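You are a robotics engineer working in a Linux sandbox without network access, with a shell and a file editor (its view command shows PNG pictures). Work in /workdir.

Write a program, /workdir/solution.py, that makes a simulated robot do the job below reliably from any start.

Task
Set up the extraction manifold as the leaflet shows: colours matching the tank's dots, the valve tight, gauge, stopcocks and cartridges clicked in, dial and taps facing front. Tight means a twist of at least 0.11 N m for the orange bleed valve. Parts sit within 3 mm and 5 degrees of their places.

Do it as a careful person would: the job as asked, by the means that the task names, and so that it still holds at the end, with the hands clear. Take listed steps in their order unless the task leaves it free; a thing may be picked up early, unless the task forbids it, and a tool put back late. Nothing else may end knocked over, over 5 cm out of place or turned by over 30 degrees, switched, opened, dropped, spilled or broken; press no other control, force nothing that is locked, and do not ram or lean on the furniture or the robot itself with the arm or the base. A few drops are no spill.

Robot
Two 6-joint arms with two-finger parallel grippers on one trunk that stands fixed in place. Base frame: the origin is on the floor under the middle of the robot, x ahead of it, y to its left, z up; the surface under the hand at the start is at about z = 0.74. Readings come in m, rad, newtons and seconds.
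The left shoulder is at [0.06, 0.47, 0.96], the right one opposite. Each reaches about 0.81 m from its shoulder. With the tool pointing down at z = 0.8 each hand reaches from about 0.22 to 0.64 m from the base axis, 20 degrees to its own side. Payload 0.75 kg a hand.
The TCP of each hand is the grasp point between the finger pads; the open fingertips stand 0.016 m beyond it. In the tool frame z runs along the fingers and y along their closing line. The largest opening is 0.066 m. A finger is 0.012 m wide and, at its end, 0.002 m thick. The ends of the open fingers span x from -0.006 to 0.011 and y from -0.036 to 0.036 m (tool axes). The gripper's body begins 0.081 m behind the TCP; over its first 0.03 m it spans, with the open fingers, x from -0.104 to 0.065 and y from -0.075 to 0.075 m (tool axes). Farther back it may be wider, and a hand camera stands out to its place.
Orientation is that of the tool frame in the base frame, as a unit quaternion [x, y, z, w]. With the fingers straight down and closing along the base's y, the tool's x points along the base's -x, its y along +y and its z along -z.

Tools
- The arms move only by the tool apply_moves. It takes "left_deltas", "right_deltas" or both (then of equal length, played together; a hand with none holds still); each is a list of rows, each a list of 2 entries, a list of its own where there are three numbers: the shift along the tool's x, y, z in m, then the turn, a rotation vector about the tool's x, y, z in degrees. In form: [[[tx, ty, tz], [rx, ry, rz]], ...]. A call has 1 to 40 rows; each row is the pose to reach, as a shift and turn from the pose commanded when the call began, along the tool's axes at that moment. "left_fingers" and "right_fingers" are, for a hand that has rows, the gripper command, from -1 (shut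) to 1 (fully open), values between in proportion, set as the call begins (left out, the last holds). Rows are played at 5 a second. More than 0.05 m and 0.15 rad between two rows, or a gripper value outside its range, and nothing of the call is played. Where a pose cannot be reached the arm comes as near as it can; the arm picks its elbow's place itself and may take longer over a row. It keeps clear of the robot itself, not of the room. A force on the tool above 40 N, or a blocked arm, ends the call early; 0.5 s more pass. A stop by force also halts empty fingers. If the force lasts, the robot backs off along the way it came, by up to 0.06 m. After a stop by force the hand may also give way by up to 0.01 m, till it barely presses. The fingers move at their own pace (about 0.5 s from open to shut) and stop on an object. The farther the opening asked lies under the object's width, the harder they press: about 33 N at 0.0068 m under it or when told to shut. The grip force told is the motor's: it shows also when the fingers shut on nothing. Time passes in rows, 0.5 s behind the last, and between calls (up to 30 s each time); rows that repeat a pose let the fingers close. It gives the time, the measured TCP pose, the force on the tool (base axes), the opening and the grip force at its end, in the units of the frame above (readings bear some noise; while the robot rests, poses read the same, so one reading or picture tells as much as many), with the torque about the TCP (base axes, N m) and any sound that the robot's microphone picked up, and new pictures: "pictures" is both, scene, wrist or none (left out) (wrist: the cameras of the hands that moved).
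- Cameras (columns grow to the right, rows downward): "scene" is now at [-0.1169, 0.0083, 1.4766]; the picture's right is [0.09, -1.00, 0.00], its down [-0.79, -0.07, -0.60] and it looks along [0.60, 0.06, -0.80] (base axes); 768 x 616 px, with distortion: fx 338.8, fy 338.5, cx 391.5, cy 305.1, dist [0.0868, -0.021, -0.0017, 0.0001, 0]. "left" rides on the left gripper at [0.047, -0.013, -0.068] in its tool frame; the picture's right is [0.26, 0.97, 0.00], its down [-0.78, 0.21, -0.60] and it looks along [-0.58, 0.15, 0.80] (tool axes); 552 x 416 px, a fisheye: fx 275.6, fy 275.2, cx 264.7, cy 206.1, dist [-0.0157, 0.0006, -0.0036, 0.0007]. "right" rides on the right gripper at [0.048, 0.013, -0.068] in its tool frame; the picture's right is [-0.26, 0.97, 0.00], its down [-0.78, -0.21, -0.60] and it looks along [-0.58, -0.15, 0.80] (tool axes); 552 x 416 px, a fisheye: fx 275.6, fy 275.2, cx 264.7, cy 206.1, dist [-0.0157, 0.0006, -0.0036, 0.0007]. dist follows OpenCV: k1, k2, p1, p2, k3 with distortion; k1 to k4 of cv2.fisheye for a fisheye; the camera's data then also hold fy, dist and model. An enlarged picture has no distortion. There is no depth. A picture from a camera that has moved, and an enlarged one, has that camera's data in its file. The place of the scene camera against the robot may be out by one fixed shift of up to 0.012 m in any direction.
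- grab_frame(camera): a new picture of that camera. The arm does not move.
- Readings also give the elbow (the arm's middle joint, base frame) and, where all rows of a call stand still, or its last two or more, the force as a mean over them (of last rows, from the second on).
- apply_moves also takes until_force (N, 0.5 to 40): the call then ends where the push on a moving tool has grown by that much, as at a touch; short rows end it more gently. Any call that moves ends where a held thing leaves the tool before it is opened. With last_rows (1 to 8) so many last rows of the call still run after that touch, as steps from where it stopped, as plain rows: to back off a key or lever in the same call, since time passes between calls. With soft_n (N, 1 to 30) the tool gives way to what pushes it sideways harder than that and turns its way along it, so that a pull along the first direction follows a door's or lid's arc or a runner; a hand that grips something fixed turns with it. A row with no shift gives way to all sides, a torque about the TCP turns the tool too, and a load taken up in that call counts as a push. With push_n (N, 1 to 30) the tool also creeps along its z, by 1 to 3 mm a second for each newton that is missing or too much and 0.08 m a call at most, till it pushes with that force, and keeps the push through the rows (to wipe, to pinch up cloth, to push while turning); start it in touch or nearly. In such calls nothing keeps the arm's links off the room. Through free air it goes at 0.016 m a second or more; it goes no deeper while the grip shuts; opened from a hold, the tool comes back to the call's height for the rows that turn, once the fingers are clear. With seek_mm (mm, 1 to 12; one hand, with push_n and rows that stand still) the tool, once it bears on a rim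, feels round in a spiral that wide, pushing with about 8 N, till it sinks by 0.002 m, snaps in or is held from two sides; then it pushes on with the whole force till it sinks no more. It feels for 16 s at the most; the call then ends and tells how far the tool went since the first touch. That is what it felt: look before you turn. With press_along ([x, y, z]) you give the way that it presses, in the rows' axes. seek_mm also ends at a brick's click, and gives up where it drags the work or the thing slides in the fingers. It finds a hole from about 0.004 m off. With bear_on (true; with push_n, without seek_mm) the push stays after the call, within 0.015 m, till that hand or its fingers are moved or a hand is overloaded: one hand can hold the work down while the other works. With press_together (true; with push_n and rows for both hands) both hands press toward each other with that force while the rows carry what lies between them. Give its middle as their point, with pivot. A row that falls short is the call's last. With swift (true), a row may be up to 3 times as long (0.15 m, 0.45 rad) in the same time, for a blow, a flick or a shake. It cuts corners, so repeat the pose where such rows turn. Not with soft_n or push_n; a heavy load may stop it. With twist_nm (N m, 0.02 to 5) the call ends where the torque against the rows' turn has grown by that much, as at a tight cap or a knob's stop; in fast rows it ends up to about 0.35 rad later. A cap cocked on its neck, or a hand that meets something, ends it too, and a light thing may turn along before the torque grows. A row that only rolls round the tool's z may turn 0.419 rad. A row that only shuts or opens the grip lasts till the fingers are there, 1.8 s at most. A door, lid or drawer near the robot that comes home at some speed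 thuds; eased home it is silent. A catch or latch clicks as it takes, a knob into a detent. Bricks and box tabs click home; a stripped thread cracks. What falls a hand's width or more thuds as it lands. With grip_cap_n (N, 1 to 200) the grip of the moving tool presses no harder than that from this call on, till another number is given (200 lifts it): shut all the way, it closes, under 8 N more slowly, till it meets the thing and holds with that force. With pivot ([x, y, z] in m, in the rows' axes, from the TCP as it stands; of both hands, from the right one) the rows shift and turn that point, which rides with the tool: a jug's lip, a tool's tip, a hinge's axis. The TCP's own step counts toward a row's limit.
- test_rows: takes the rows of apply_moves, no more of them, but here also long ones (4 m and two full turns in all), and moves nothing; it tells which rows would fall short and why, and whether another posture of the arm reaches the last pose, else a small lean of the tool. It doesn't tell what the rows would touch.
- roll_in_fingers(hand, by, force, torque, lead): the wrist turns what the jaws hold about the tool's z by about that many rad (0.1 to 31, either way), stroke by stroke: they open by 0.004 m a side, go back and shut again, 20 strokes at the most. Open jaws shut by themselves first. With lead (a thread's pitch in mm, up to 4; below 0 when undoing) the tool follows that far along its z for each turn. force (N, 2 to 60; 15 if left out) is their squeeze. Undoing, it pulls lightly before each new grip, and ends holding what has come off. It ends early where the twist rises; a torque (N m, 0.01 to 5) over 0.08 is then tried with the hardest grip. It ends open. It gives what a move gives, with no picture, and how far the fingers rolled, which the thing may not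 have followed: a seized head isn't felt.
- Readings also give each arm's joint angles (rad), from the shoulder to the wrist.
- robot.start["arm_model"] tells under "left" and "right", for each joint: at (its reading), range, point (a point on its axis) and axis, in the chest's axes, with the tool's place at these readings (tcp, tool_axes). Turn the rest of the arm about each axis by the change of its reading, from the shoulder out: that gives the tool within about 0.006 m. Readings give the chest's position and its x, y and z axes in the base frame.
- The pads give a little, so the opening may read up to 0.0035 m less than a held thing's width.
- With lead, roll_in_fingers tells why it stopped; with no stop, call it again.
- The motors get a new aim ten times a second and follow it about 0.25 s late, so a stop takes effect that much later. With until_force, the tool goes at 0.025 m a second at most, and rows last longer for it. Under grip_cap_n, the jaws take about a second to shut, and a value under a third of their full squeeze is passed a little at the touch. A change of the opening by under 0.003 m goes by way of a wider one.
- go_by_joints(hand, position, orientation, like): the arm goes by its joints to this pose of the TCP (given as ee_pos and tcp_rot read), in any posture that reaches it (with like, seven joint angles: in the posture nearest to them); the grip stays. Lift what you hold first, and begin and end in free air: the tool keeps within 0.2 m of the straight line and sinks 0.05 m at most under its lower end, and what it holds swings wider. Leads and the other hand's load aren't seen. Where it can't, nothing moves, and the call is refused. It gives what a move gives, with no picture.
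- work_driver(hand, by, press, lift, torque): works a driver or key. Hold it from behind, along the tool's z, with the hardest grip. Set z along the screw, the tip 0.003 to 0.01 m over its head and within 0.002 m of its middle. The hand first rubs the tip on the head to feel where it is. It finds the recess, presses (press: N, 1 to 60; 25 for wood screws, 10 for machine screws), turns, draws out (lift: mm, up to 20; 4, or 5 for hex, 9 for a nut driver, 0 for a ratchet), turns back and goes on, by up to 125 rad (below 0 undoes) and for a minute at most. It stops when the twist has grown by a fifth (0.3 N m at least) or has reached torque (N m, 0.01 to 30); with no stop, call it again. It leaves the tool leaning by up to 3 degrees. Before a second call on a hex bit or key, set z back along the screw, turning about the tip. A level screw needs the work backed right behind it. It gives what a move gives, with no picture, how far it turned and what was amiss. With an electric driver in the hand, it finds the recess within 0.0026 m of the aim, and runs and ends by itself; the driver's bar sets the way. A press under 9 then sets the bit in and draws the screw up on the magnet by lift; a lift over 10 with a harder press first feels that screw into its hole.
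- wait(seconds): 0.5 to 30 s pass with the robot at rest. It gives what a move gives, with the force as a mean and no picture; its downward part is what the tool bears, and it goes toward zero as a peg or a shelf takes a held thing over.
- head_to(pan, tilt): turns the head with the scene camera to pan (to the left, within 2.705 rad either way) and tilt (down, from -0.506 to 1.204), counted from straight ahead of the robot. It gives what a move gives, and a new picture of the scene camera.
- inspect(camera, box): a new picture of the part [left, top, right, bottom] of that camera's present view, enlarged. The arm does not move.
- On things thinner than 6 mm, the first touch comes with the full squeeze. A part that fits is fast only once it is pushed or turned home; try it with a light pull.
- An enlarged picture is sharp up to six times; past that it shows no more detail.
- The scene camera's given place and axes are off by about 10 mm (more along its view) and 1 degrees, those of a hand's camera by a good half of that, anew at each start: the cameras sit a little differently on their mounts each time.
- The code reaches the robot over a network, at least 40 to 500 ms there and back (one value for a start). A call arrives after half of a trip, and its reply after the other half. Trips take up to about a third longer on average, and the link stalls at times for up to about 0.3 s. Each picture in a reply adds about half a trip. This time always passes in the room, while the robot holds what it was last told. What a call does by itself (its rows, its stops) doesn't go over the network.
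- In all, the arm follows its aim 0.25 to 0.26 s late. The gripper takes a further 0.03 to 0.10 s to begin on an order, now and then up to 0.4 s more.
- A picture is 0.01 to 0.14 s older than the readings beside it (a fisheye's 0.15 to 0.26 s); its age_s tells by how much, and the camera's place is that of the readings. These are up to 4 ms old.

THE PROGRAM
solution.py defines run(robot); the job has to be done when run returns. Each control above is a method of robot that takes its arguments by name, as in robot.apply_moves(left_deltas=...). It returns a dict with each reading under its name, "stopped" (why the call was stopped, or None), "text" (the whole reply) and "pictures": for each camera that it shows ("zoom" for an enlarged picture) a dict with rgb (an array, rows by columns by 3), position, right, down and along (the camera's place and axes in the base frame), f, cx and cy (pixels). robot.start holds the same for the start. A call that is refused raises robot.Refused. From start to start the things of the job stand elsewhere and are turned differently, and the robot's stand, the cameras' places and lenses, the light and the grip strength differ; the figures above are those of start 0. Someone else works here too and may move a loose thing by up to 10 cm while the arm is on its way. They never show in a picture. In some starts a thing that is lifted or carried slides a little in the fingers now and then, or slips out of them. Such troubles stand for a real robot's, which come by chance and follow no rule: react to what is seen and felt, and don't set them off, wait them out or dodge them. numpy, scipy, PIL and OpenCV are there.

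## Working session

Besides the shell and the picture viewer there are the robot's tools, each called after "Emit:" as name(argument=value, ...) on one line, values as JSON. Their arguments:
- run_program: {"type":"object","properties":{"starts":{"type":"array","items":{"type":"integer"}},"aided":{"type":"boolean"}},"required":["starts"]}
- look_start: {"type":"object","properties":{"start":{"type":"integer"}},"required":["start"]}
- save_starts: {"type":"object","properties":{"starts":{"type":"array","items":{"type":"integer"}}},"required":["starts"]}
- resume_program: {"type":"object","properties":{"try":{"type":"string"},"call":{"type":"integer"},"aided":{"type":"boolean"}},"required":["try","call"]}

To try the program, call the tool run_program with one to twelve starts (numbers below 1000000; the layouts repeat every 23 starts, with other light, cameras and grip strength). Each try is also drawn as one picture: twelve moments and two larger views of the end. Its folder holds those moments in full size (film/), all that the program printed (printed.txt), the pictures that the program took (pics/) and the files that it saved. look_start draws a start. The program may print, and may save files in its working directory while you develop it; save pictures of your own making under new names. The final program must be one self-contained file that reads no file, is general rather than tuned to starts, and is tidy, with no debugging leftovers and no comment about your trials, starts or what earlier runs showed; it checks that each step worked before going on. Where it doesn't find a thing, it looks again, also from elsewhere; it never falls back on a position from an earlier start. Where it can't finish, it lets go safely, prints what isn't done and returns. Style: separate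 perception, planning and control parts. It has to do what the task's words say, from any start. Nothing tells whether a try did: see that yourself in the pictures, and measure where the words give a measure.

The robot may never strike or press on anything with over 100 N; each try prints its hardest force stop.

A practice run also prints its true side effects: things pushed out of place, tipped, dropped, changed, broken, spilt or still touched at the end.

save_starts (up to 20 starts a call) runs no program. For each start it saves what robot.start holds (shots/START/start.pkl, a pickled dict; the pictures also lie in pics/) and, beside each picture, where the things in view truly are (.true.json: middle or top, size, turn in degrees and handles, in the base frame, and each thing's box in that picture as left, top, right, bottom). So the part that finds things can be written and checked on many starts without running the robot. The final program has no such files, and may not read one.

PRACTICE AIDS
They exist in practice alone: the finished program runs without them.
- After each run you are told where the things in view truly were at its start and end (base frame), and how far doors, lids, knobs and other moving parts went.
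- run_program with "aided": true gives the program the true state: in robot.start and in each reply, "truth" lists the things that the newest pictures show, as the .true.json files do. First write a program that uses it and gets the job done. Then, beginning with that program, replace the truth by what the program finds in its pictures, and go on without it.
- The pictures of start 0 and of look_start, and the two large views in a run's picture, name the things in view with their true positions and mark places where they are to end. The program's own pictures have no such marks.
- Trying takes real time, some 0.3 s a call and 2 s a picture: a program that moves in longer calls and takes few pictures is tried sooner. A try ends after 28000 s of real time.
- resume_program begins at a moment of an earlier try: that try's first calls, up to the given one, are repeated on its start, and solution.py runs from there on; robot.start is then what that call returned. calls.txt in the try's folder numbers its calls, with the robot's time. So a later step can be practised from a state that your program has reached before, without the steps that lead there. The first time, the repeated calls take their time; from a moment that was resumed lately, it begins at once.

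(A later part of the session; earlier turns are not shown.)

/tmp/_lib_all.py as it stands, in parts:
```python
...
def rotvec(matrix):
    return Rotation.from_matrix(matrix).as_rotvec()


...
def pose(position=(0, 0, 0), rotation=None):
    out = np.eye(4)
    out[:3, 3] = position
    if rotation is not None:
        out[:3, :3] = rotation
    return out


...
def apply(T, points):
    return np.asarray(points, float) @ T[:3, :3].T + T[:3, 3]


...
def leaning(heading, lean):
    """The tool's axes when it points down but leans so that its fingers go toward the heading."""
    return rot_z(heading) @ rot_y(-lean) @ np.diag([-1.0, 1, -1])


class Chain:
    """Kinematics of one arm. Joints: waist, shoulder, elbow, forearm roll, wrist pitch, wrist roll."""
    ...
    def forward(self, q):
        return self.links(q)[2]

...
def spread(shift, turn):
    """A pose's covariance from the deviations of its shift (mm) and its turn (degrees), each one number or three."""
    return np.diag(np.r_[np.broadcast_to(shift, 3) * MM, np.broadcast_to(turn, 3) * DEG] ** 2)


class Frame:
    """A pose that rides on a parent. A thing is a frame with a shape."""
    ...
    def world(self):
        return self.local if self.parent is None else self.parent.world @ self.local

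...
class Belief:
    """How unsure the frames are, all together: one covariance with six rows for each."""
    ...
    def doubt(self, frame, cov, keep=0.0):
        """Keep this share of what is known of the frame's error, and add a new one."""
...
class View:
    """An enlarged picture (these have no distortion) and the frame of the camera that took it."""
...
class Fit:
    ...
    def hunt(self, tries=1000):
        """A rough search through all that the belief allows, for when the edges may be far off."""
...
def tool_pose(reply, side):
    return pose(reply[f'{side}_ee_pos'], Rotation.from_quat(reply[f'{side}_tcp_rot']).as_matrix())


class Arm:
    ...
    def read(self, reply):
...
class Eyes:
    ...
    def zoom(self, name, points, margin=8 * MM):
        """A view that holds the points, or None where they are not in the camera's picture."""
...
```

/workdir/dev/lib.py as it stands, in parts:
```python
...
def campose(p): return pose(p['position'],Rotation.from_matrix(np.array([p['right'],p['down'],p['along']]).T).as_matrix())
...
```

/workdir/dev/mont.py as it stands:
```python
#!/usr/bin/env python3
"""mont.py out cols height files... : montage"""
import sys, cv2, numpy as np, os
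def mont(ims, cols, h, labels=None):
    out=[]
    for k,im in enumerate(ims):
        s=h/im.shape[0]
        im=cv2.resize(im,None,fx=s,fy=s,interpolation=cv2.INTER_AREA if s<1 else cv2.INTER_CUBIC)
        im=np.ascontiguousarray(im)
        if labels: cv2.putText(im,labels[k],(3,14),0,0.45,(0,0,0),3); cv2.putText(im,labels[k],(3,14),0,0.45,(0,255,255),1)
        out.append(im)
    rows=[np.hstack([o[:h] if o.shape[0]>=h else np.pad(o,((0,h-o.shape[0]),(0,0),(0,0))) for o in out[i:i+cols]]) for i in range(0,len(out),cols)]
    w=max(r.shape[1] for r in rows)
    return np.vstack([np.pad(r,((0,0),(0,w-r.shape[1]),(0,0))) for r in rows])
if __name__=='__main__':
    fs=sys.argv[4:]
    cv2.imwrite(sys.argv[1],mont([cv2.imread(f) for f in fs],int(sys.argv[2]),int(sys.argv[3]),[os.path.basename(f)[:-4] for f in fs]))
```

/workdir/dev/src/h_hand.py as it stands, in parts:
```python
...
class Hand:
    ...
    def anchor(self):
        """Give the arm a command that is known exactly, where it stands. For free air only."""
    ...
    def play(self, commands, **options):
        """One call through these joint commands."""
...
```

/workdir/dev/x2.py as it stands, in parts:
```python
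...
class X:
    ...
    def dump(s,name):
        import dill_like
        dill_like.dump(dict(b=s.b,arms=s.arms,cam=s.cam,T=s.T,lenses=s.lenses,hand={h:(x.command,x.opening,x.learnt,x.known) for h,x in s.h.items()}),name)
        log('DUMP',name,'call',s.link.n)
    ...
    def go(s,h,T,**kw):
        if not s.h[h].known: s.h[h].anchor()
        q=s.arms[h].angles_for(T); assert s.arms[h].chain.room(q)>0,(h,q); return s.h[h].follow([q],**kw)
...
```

```bash
cd /workdir; python - <<'E'
exec(open('/workdir/dev/lib.py').read())
V,tr=pickle.load(open('runs/010_start0/views.pkl','rb'))
f=lambda v:' '.join('%4.0f'%x for x in v*1000)
for h,q0,c0,q1,c1 in tr: print('lead0',f(c1-q0),' dq',f(q1-q0),' lead1',f(c1-q1))
E
```

```text
lead0   -4    2  -20    1    3  -15  dq   -1   10  -10    1    2   -8  lead1   -3   -7  -10   -1    1   -8
lead0   -4  -45    5   -1   -3   -9  dq    0   -5    7   -2   -2   -2  lead1   -4  -40   -3    1   -1   -7
lead0  -10   15  -25   19   -3  -28  dq   -6   17   -6   14   -7  -21  lead1   -4   -2  -19    5    5   -7
lead0   -5   -1  -21    6   12   -3  dq   -2    2   -5    9    6   -2  lead1   -3   -3  -16   -3    6   -0
lead0   -1  -22   -9  -10    3    0  dq    0    1   -1  -11    2    3  lead1   -1  -22   -8    1    1   -3
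lead0   -4    5  -21   10    2  -11  dq   -3    4   -3   10   -2  -10  lead1   -1    1  -18    1    4   -1
lead0    4    2  -18   -1    5    9  dq    1    3   -3   -1   -1   -1  lead1    3   -1  -15   -0    6    9
lead0    4  -40   -2   -0    9   12  dq    1   -2   -2   -3   10   13  lead1    3  -38    1    3   -1   -1
lead0    0    1    2    3   -6  -10  dq   -1    3    0    3    0  -11  lead1    1   -2    2   -0   -7    1
lead0    6  -54    7   -6  -16   12  dq    6   -1    7   -5  -15   10  lead1   -0  -53    0   -1   -2    2
lead0   -6  -54    2    1    4   -6  dq   -2   -1    6    1    4   -3  lead1   -4  -53   -4   -0   -1   -3
lead0   -4  -54  -27   -0   -7   -1  dq   -2   -1   -8    2   -6    1  lead1   -2  -53  -19   -2   -2   -2
lead0    7   -2   20  -16  -22   11  dq    3   12   14  -12  -19    7  lead1    4  -13    5   -4   -3    4
lead0    5  -65    8   -5    3    1  dq    3    0    1   -5    6    2  lead1    2  -65    7    0   -3   -1
lead0   -4  -69    9    3  -10   -1  dq   -3  -10    2    3   -1   -3  lead1   -0  -60    8   -0   -9    2
lead0    5  -60    9   -1  -11    2  dq    0   -1    1   -0   -0    1  lead1    5  -60    8   -1  -11    1
lead0    6  -60   10   -1  -12    2  dq    1   -1    1   -0   -2   -1  lead1    5  -59    8   -1  -10    3
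lead0    5  -33    9   -1  -11    3  dq    1    0    5    3   -6    1  lead1    4  -34    4   -4   -5    2
lead0    1  -34  -23   -6    9    3  dq   -0    1  -15   -1   12    1  lead1    1  -35   -8   -5   -3    2
lead0    1  -60   19   -6  -17    2  dq   -0   -4   16   -2  -10   -0  lead1    1  -56    3   -4   -6    2
lead0    6   -4  -19   -7   -3    9  dq    4   -4    5   -8   -8    8  lead1    2   -1  -24    1    5    1
lead0   -4    3  -27    4   12   -6  dq   -1    9   -8    0    4   -2  lead1   -3   -6  -19    3    8   -5
lead0   -3  -58   -8    5   10   -2  dq   -3   -6    1    7    5   -6  lead1    0  -52   -8   -1    4    3
lead0    5    0  -21   -4   -2    7  dq    1    6   -1   -2   -6    0  lead1    4   -5  -19   -2    4    7
lead0    4  -30   -7   -1   11    5  dq    2    1    0   -0    5    4  lead1    2  -31   -8   -1    5    1
lead0   -3  -56   -8   -1   -0    0  dq   -1    0   -3    2    1   -1  lead1   -2  -56   -5   -2   -1    2
lead0   -2  -56    7   -3   -7    2  dq   -0   -1    2    0   -3   -0  lead1   -2  -55    6   -3   -4    2
lead0    0  -30    6   -3    1    2  dq    0    0   -1   -1   11    2  lead1   -0  -30    7   -2   -9    0
```

```bash
cd /workdir; cat > solution.py <<'E'
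import sys; sys.path.insert(0,'/workdir/dev')
from x2 import *
def run(robot):
    x=X(robot,'/workdir/dev/s0_cal.pkl'); D=[]; rng=np.random.default_rng(1)
    try:
        h='right'; a=x.arms[h]; H=x.h[h]
        x.go(h,pose([0.47,-0.10,0.86],leaning(0.3,0.2))+0) 
        H.anchor(); c0=H.command.copy()
        aim=apply(x.T['tank'].world,[[0,-PORT_Y*MM,0.045]])
        for i in range(36):
            c=c0.copy()
            if 6<=i<14: c=c0+rng.normal(size=6)*1e-4
            if 14<=i<22: c[1]+=0.018*(-1)**i
            if i>=22: c[4]+=0.002*(i-21 if i<28 else 34-i)
            r=H.play([c]); v=x.eyes.zoom(h,aim,0.04); p=x.link.reply['pictures']['zoom']
            D.append((c,{k:v for k,v in r.items() if k.startswith(h)},p,{k:v for k,v in x.link.reply.items() if k.startswith(h)}))
    finally: pickle.dump(D,open('fric.pkl','wb'))
E
```

```text
(no output)
```

Emit:
resume_program(try="010_start0", call=23)

```text
start 0: the program ran to its end; ended at 81 s after 74 calls; force stops 0; side effects: none; picture: runs/011_start0/film.png
truly, at the start (base frame, m): white tube rack middle [0.387, 0.41, 0.794], turned -91.0 degrees; cream manifold lid middle [0.624, 0.205, 0.764], turned -85.0 degrees; red collection tube middle [0.551, -0.299, 0.787], turned -94.0 degrees; yellow collection tube middle [0.558, -0.192, 0.787], turned -94.0 degrees; green collection tube middle [0.547, -0.353, 0.787], turned -94.0 degrees; blue collection tube middle [0.554, -0.245, 0.787], turned -94.0 degrees; red stopcock middle [0.376, -0.234, 0.766], turned -94.0 degrees; red extraction cartridge middle [0.487, -0.349, 0.786], turned -94.0 degrees; yellow stopcock middle [0.369, -0.342, 0.766], turned -94.0 degrees; yellow extraction cartridge middle [0.491, -0.295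, 0.786], turned -94.0 degrees; green stopcock middle [0.379, -0.18, 0.766], turned -94.0 degrees; green extraction cartridge middle [0.494, -0.242, 0.786], turned -94.0 degrees; blue stopcock middle [0.394, -0.292, 0.765], turned 147.0 degrees; blue extraction cartridge middle [0.515, -0.201, 0.759], turned -57.0 degrees; vacuum gauge middle [0.43, -0.319, 0.78], turned -94.0 degrees; orange bleed valve middle [0.437, -0.211, 0.765], turned -94.0 degrees
truly, at the end (base frame, m): white tube rack middle [0.387, 0.41, 0.794], turned -91.0 degrees; cream manifold lid middle [0.624, 0.205, 0.764], turned -85.0 degrees; red collection tube middle [0.551, -0.299, 0.787], turned -94.0 degrees; yellow collection tube middle [0.558, -0.192, 0.787], turned -94.0 degrees; green collection tube middle [0.547, -0.353, 0.787], turned -94.0 degrees; blue collection tube middle [0.554, -0.245, 0.787], turned -94.0 degrees; red stopcock middle [0.376, -0.234, 0.766], turned -94.0 degrees; red extraction cartridge middle [0.487, -0.349, 0.786], turned -94.0 degrees; yellow stopcock middle [0.369, -0.342, 0.766], turned -94.0 degrees; yellow extraction cartridge middle [0.491, -0.295, 0.786], turned -94.0 degrees; green stopcock middle [0.379, -0.18, 0.766], turned -94.0 degrees; green extraction cartridge middle [0.494, -0.242, 0.786], turned -94.0 degrees; blue stopcock middle [0.394, -0.292, 0.765], turned 147.0 degrees; blue extraction cartridge middle [0.515, -0.201, 0.759], turned -57.0 degrees; vacuum gauge middle [0.43, -0.319, 0.78], turned -94.0 degrees; orange bleed valve middle [0.437, -0.211, 0.765], turned -94.0 degrees
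```

```bash
cd /workdir; cat > dev/fric4.py <<'E'
sys_path=__import__('sys').path.insert(0,'/workdir/dev')
from x2 import *
d=pickle.load(open('/workdir/dev/s0_cal.pkl','rb')); D=pickle.load(open('runs/011_start0/fric.pkl','rb')); a=d['arms']['right']; tank=d['T']['tank']; M=a.camera.local; ch=a.chain
b=Belief(); cam=Frame(); out=[]; prev=None
for c,r,p,r2 in D:
    a.read(r); cam.state=a.camera.world.copy(); b.doubt(cam,spread(2,.4)); v=View(p,cam)
    for k in range(2): f=Fit(b,[(v,[tank])],[tank]+a.body); (f.hunt() if k==0 else f).run()
    Tv=cam.state@inv(M); Tv=inv(a.base.world)@Tv
    P=lambda T:np.r_[apply(T,[0,0,0.06]),rotvec(T[:3,:3]@ch.forward(D[0][0])[:3,:3].T)]*1000
    out.append([P(Tv),P(tool_pose(r,'right')),P(tool_pose(r2,'right')),P(ch.forward(np.array(r['right_joint angles'])[Chain.USED])),P(campose(p)@inv(M))])
out=np.array(out); out-=out[:1].mean(0)
f=lambda v:' '.join('%5.1f'%x for x in v)
for i,o in enumerate(out): print('%2d'%i,'vis',f(o[0]),'| read',f(o[1]),'| joints',f(o[3][:3]),'| cam',f(o[4][:3]))
for k,n in enumerate(('read','read2','joints','cam')): print(n,f((out[:,k+1]-out[:,0]).std(0)))
E
python dev/fric4.py
```

```text
Traceback (most recent call last):
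  File "/workdir/dev/fric4.py", line 10, in <module>
    out.append([P(Tv),P(tool_pose(r,'right')),P(tool_pose(r2,'right')),P(ch.forward(np.array(r['right_joint angles'])[Chain.USED])),P(campose(p)@inv(M))])
                                                ~~~~~~~~~^^^^^^^^^^^^
  File "/tmp/_lib_all.py", line 873, in tool_pose
    return pose(reply[f'{side}_ee_pos'], Rotation.from_quat(reply[f'{side}_tcp_rot']).as_matrix())
                ~~~~~^^^^^^^^^^^^^^^^^^
KeyError: 'right_ee_pos'
```

```bash
cd /workdir; ls -la dev dev/src; wc -l dev/src/*.py
```

```text
dev:
total 9448
drwxr-xr-x 4 agent agent    4096 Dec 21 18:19 .
drwxr-xr-x 7 agent agent    4096 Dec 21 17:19 ..
-rw-r--r-- 1 agent agent    2552 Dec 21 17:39 P.json
drwxr-xr-x 2 agent agent    4096 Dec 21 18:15 __pycache__
-rw-r--r-- 1 agent agent    5386 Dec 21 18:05 a_geom_old.py
-rw-r--r-- 1 agent agent    2646 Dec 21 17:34 ba.py
-rw-r--r-- 1 agent agent    1499 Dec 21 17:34 cal1.py
-rw-r--r-- 1 agent agent    1023 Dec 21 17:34 cal2.py
-rw-r--r-- 1 agent agent   10408 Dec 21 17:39 cal3.pkl
-rw-r--r-- 1 agent agent    2004 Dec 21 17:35 cal3.py
-rw-r--r-- 1 agent agent    2570 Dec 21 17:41 cal4.py
-rw-r--r-- 1 agent agent   15518 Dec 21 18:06 d_fit_old.py
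-rw-r--r-- 1 agent agent      63 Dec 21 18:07 dill_like.py
-rw-r--r-- 1 agent agent    3549 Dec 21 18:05 explore.py
-rw-r--r-- 1 agent agent    3170 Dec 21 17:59 fing1.py
-rw-r--r-- 1 agent agent    2672 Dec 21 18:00 fing2.py
-rw-r--r-- 1 agent agent    1170 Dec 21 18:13 fric.py
-rw-r--r-- 1 agent agent    1191 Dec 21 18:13 fric2.py
-rw-r--r-- 1 agent agent    1427 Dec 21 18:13 fric3.py
-rw-r--r-- 1 agent agent    1087 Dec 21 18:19 fric4.py
-rw-r--r-- 1 agent agent    1302 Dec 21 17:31 lib.py
-rw-r--r-- 1 agent agent    3891 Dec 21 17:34 models.py
-rw-r--r-- 1 agent agent     934 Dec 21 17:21 mont.py
-rw-r--r-- 1 agent agent 3177796 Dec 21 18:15 s0_cal.pkl
-rw-r--r-- 1 agent agent 3177796 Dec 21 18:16 s0_g_done.pkl
-rw-r--r-- 1 agent agent 3177793 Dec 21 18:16 s0_gauge.pkl
-rw-r--r-- 1 agent agent     336 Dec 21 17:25 showlog.py
drwxr-xr-x 3 agent agent    4096 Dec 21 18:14 src
-rw-r--r-- 1 agent agent     182 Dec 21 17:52 truth.py
-rw-r--r-- 1 agent agent    5331 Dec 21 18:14 x2.py

dev/src:
total 72
drwxr-xr-x 3 agent agent  4096 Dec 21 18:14 .
drwxr-xr-x 4 agent agent  4096 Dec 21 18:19 ..
drwxr-xr-x 2 agent agent  4096 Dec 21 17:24 __pycache__
-rw-r--r-- 1 agent agent  5782 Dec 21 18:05 a_geom.py
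-rw-r--r-- 1 agent agent  7977 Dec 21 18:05 b_solid.py
-rw-r--r-- 1 agent agent  5274 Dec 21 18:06 c_things.py
-rw-r--r-- 1 agent agent 19402 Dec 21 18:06 d_fit.py
-rw-r--r-- 1 agent agent  3360 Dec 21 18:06 e_world.py
-rw-r--r-- 1 agent agent  1658 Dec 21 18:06 f_eyes.py
-rw-r--r-- 1 agent agent  4506 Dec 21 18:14 h_hand.py
  173 dev/src/a_geom.py
  134 dev/src/b_solid.py
  157 dev/src/c_things.py
  393 dev/src/d_fit.py
   72 dev/src/e_world.py
   34 dev/src/f_eyes.py
   94 dev/src/h_hand.py
 1057 total
```

```bash
cd /workdir; cat dev/src/a_geom.py dev/src/b_solid.py
```

```text
"""Sets up the extraction manifold as its leaflet shows.

The parts of this file: geometry, shapes, perception, planning, control, and the job itself.
Lengths are in metres and angles in radians; a pose is a 4 x 4 matrix.
"""
import itertools
import math

import cv2
import numpy as np
from scipy.spatial.transform import Rotation

cv2.setNumThreads(1)

# ======================================================================================
# Geometry
# ======================================================================================

MM = 1e-3
DEG = math.pi / 180
EX, EY, EZ = np.eye(3)


def unit(v):
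    v = np.asarray(v, float)
    return v / np.maximum(np.linalg.norm(v, axis=-1, keepdims=True), 1e-12)


def norm(v):
    return float(np.linalg.norm(v))


def wrap(angle):
    return (angle + math.pi) % (2 * math.pi) - math.pi


def angle_between(a, b):
    return math.acos(min(1.0, max(-1.0, float(unit(a) @ unit(b)))))


def skew(v):
    return np.array([[0, -v[2], v[1]], [v[2], 0, -v[0]], [-v[1], v[0], 0]], float)


def rot(vector):
    """Rotation matrix of a rotation vector."""
    return cv2.Rodrigues(np.asarray(vector, float))[0]


def rotvec(matrix):
    return Rotation.from_matrix(matrix).as_rotvec()


def rot_x(a):
    c, s = math.cos(a), math.sin(a)
    return np.array([[1, 0, 0], [0, c, -s], [0, s, c]])


def rot_y(a):
    c, s = math.cos(a), math.sin(a)
    return np.array([[c, 0, s], [0, 1, 0], [-s, 0, c]])


def rot_z(a):
    c, s = math.cos(a), math.sin(a)
    return np.array([[c, -s, 0], [s, c, 0], [0, 0, 1]])


def pose(position=(0, 0, 0), rotation=None):
    out = np.eye(4)
    out[:3, 3] = position
    if rotation is not None:
        out[:3, :3] = rotation
    return out


def inv(T):
    return pose(-T[:3, :3].T @ T[:3, 3], T[:3, :3].T)


def apply(T, points):
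    return np.asarray(points, float) @ T[:3, :3].T + T[:3, 3]


def shifted(T, shift):
    return pose(T[:3, 3] + shift, T[:3, :3])


def nudged(T, step):
    """T after a shift and a turn (six numbers) in its own axes."""
    return T @ pose(step[:3], rot(step[3:]))


def step_between(A, B):
    """The six numbers with which nudged takes A to B."""
    D = inv(A) @ B
    return np.r_[D[:3, 3], rotvec(D[:3, :3])]


def frame_along(z, x_hint=EX):
    """A rotation with the given z axis and its x axis as near to the hint as can be."""
    z = unit(z)
    x = x_hint - (x_hint @ z) * z
    if norm(x) < 1e-6:
        x = np.cross(z, EY if abs(z[1]) < 0.9 else EZ)
    x = unit(x)
    return np.column_stack([x, np.cross(z, x), z])


def leaning(heading, lean):
    """The tool's axes when it points down but leans so that its fingers go toward the heading."""
    return rot_z(heading) @ rot_y(-lean) @ np.diag([-1.0, 1, -1])


class Chain:
    """Kinematics of one arm. Joints: waist, shoulder, elbow, forearm roll, wrist pitch, wrist roll."""

    UPPER = np.array([0.06, 0.0, 0.3])
    FORE = 0.3
    HAND = 0.2
    TOOL_AXES = np.array([[0.0, 0, 1], [0, 1, 0], [-1, 0, 0]])
    USED = [0, 1, 3, 4, 5, 6]

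    def __init__(self, model, chest):
        self.shoulder = np.array(model['point'][1]) + chest
        self.sign = 1.0 if model['axis'][0][2] > 0 else -1.0
        self.limits = np.array(model['range'])[self.USED]
        self.limits[2, 0] = max(self.limits[2, 0], 0.36)
        self.limits[4, 0] = max(self.limits[4, 0], 0.15)

    def links(self, q):
        """The joints' places and axes, and the tool's pose."""
        s = self.sign
        R1 = rot_z(s * q[0])
        R2 = R1 @ rot_y(q[1])
        R3 = R2 @ rot_y(q[2] - math.pi / 2)
        R4 = R3 @ rot_x(s * q[3])
        R5 = R4 @ rot_y(q[4])
        R6 = R5 @ rot_x(s * q[5])
        elbow = self.shoulder + R2 @ self.UPPER
        wrist = elbow + R3[:, 0] * self.FORE
        points = np.array([self.shoulder, self.shoulder, elbow, wrist, wrist, wrist])
        axes = np.array([s * EZ, R1[:, 1], R1[:, 1], s * R3[:, 0], R4[:, 1], s * R5[:, 0]])
        return points, axes, pose(wrist + R6[:, 0] * self.HAND, R6 @ self.TOOL_AXES)

    def forward(self, q):
        return self.links(q)[2]

    def jacobian(self, q):
        """Shift and turn of the tool, in base axes, for each joint's turn."""
        points, axes, tool = self.links(q)
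        return np.vstack([np.cross(axes, tool[:3, 3] - points).T, axes.T])

    def inverse(self, T):
        """Joint angles for a tool pose, or for a stack of them, with the elbow up; NaN where it is out of reach."""
        w = T[..., :3, 3] - self.HAND * T[..., :3, 2] - self.shoulder
        upper, lean = math.hypot(self.UPPER[0], self.UPPER[2]), math.atan2(self.UPPER[0], self.UPPER[2])
        c = ((w * w).sum(-1) - upper ** 2 - self.FORE ** 2) / (2 * upper * self.FORE)
        bend = np.arccos(np.where(np.abs(c) < 1, c, np.nan))
        heading = np.arctan2(w[..., 1], w[..., 0])
        rise = (np.arctan2(w[..., 2], np.hypot(w[..., 0], w[..., 1]))
                + np.arctan2(self.FORE * np.sin(bend), upper + self.FORE * c))
        dip = bend - rise
        ch, sh, cd, sd = np.cos(heading), np.sin(heading), np.cos(dip), np.sin(dip)
        fore = np.stack([np.stack(axis, -1) for axis in ((ch * cd, sh * cd, -sd), (-sh, ch, 0 * ch), (ch * sd, sh * sd, cd))], -2)
        M = fore @ T[..., :3, :3] @ self.TOOL_AXES.T
        s = self.sign
        return np.stack([s * heading, math.pi / 2 - lean - rise, bend + lean, s * np.arctan2(M[..., 1, 0], -M[..., 2, 0]),
                         np.arccos(np.clip(M[..., 0, 0], -1, 1)), s * np.arctan2(M[..., 0, 1], M[..., 0, 2])], -1)

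    def room(self, q):
        """How far joint angles are from the nearest limit, the stretched elbow and the straight wrist; below 0 beyond."""
        return np.nan_to_num(np.minimum(q - self.limits[:, 0], self.limits[:, 1] - q).min(-1), nan=-1.0)

# ======================================================================================
# Shapes
# ======================================================================================

(UNKNOWN, RED, YELLOW, GREEN, BLUE, ORANGE, BRASS, WHITE, BLACK, GREY, MINT, TABLE, HOLE, GLASS,
 ROBOT) = range(15)
COLOURS = {RED: 'red', YELLOW: 'yellow', GREEN: 'green', BLUE: 'blue'}
VAGUE = (UNKNOWN, HOLE)
NO_EDGES, TOP_EDGES, ALL_EDGES = range(3)


class Shape:
    """Six-sided blocks and round rods in a thing's own frame. They are entered in mm; glass is solid but unseen."""

    FACES = [(0, 1, 3, 2), (4, 6, 7, 5), (0, 4, 5, 1), (2, 3, 7, 6), (0, 2, 6, 4), (1, 5, 7, 3)]
    EDGES = [(i, i | b) for i in range(8) for b in (1, 2, 4) if not i & b]

    def __init__(self):
        self.blocks, self.rods = [], []

    def block(self, corners, paint, traced=ALL_EDGES):
        """Corners in the order of a box's: z changes fastest, then y, then x."""
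        self.blocks.append((np.array(corners, float) * MM, paint, NO_EDGES if paint == GLASS else traced))

    def box(self, x, y, z, paint, traced=ALL_EDGES):
        self.block(list(itertools.product(sorted(x), sorted(y), sorted(z))), paint, traced)

    def rod(self, a, b, radius, paint, bore=0.0, traced=ALL_EDGES):
        self.rods.append((np.array(a, float) * MM, np.array(b, float) * MM, radius * MM, bore * MM, paint,
                          NO_EDGES if paint == GLASS else traced))

    def post(self, x, y, z, radius, paint, bore=0.0, traced=ALL_EDGES):
        self.rod((x, y, z[0]), (x, y, z[1]), radius, paint, bore, traced)

    def done(self):
        self.corners = corners = np.array([b[0] for b in self.blocks]).reshape(-1, 8, 3)
        quads = corners[:, self.FACES]
        normals = unit(np.cross(quads[:, :, 2] - quads[:, :, 0], quads[:, :, 3] - quads[:, :, 1]))
        outward = np.sign(np.einsum('kfi,kfi->kf', normals, quads.mean(2) - corners.mean(1)[:, None]))
        self.normals = normals * outward[..., None]
        self.offsets = np.einsum('kfi,kfi->kf', self.normals, quads.mean(2))
        self.lines = np.array([c[list(edge)] for c, _, traced in self.blocks for edge in self.EDGES
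                               if traced == ALL_EDGES or (traced == TOP_EDGES and edge[0] & 1)]).reshape(-1, 2, 3)
        self.base, self.top = (np.array([r[i] for r in self.rods]).reshape(-1, 3) for i in (0, 1))
        self.radius, self.bore, self.traced = (np.array([r[i] for r in self.rods], float) for i in (2, 3, 5))
        self.length = np.linalg.norm(self.top - self.base, axis=1)
        self.axis = unit(self.top - self.base)
        self.paints = np.array([b[1] for b in self.blocks] + [r[4] for r in self.rods])
        self.hull = self.skin(1.0)
        self.middle = (self.hull.min(0) + self.hull.max(0)) / 2
        self.reach = np.linalg.norm(self.hull - self.middle, axis=1).max()
        return self

    def skin(self, spacing):
        """Points all over the solids' faces, at most the spacing apart."""
        def shares(length):
            return np.linspace(0, 1, math.ceil(length / spacing) + 1)

        points = []
        for corners in self.corners:
            steps = [shares(max(norm(corners[i | b] - corners[i]) for i in range(8) if not i & b)) for b in (4, 2, 1)]
            grid = np.stack(np.meshgrid(*steps, indexing='ij'), -1).reshape(-1, 3)
            grid = grid[((grid == 0) | (grid == 1)).any(1)]
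            points.append(np.einsum('na,nb,nc,abci->ni', *np.stack([1 - grid.T, grid.T], -1), corners.reshape(2, 2, 2, 3)))
        for base, top, radius in zip(self.base, self.top, self.radius):
            turns = np.linspace(0, 2 * math.pi, max(12, math.ceil(2 * math.pi * radius / spacing)), endpoint=False)
            ring = radius * np.column_stack([np.cos(turns), np.sin(turns)]) @ frame_along(top - base)[:, :2].T
            points += [base + (top - base) * s + ring for s in shares(norm(top - base))] + [[base, top]]
        return np.vstack(points)

    def distance(self, points):
        """How far each point lies from the nearest solid; below zero inside."""
        flat = (points @ self.normals.reshape(-1, 3).T - self.offsets.ravel()).reshape(len(points), -1, 6)
        flat = np.sqrt((np.maximum(flat, 0) ** 2).sum(2)) + np.minimum(flat.max(2), 0)
        o = points[:, None] - self.base
        height = (o * self.axis).sum(2)
        side = np.sqrt(np.maximum((o * o).sum(2) - height ** 2, 0)) - self.radius
        end = np.abs(height - self.length / 2) - self.length / 2
        round_ = np.hypot(np.maximum(side, 0), np.maximum(end, 0)) + np.minimum(np.maximum(side, end), 0)
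        return np.hstack([flat, round_]).min(1)

    def cast(self, eye, rays):
        """Distance to the first seen solid along each unit ray, and its paint."""
        with np.errstate(divide='ignore', invalid='ignore'):
            slope = (rays @ self.normals.reshape(-1, 3).T).reshape(len(rays), -1, 6)
            t = (self.offsets - self.normals @ eye) / slope
            enter = np.where(slope < 0, t, -np.inf).max(2)
            flat = np.where((enter < np.where(slope > 0, t, np.inf).min(2)) & (enter > 0), enter, np.inf)
            o = eye - self.base
            height, climb = (o * self.axis).sum(1), rays @ self.axis.T
            a, b = 1 - climb ** 2, rays @ o.T - climb * height
            c = (o * o).sum(1) - height ** 2
            root = np.sqrt(b * b - a * (c - self.radius ** 2))
            ends = -height / climb, (self.length - height) / climb
            enter = np.maximum((-b - root) / a, np.minimum(*ends))
            round_ = np.where((enter < np.minimum((root - b) / a, np.maximum(*ends))) & (enter > 0), enter, np.inf)
            bored = a * enter ** 2 + 2 * b * enter + c < self.bore ** 2
        both = np.hstack([flat, round_])
        both[:, self.paints == GLASS] = np.inf
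        first, rows = both.argmin(1), np.arange(len(rays))
        hole = np.hstack([np.zeros(flat.shape, bool), bored])[rows, first]
        return both[rows, first], np.where(hole, HOLE, self.paints[first])

    def outline(self, eye, spacing):
        """Points on the traced edges as seen from the eye, about an angle of spacing apart, and the edges' directions."""
        base, top, axis, radius, bore, traced = (v[self.traced > NO_EDGES] for v in (
            self.base, self.top, self.axis, self.radius, self.bore, self.traced))
        to_eye = eye - base
        to_eye -= axis * (to_eye * axis).sum(1, keepdims=True)
        u = unit(to_eye + 1e-9)
        v = np.cross(axis, u)
        k = np.minimum(radius / np.maximum(np.linalg.norm(to_eye, axis=1), 1e-9), 1)[:, None]
        sides = [radius[:, None] * (k * u + s * np.sqrt(1 - k * k) * v) for s in (-1, 1)]
        lines = np.vstack([self.lines] + [np.stack([base + s, top + s], 1) for s in sides])
        span = np.linalg.norm(unit(lines[:, 0] - eye) - unit(lines[:, 1] - eye), axis=1)
        which, share = self._spread(np.minimum(np.round(span / spacing), 60))
        run = lines[which, 1] - lines[which, 0]
        points, tangents = lines[which, 0] + run * share, unit(run)
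        whole = traced == ALL_EDGES
        centres, radii = np.vstack([base, top, base, top]), np.r_[radius * whole, radius, bore * whole, bore]
        count = np.clip(np.round(2 * math.pi * radii / np.linalg.norm(centres - eye, axis=1) / spacing), 10, 60)
        which, share = self._spread(count * (radii > 0))
        u, v = np.tile(u, (4, 1))[which], np.tile(v, (4, 1))[which]
        c, s = np.cos(2 * math.pi * share), np.sin(2 * math.pi * share)
        return (np.vstack([points, centres[which] + radii[which, None] * (c * u + s * v)]),
                np.vstack([tangents, c * v - s * u]))

    @staticmethod
    def _spread(counts):
        counts = counts.astype(int)
        which = np.repeat(np.arange(len(counts)), counts)
        index = np.arange(len(which)) - np.repeat(np.cumsum(counts) - counts, counts)
        return which, ((index + 0.5) / counts[which])[:, None]
```

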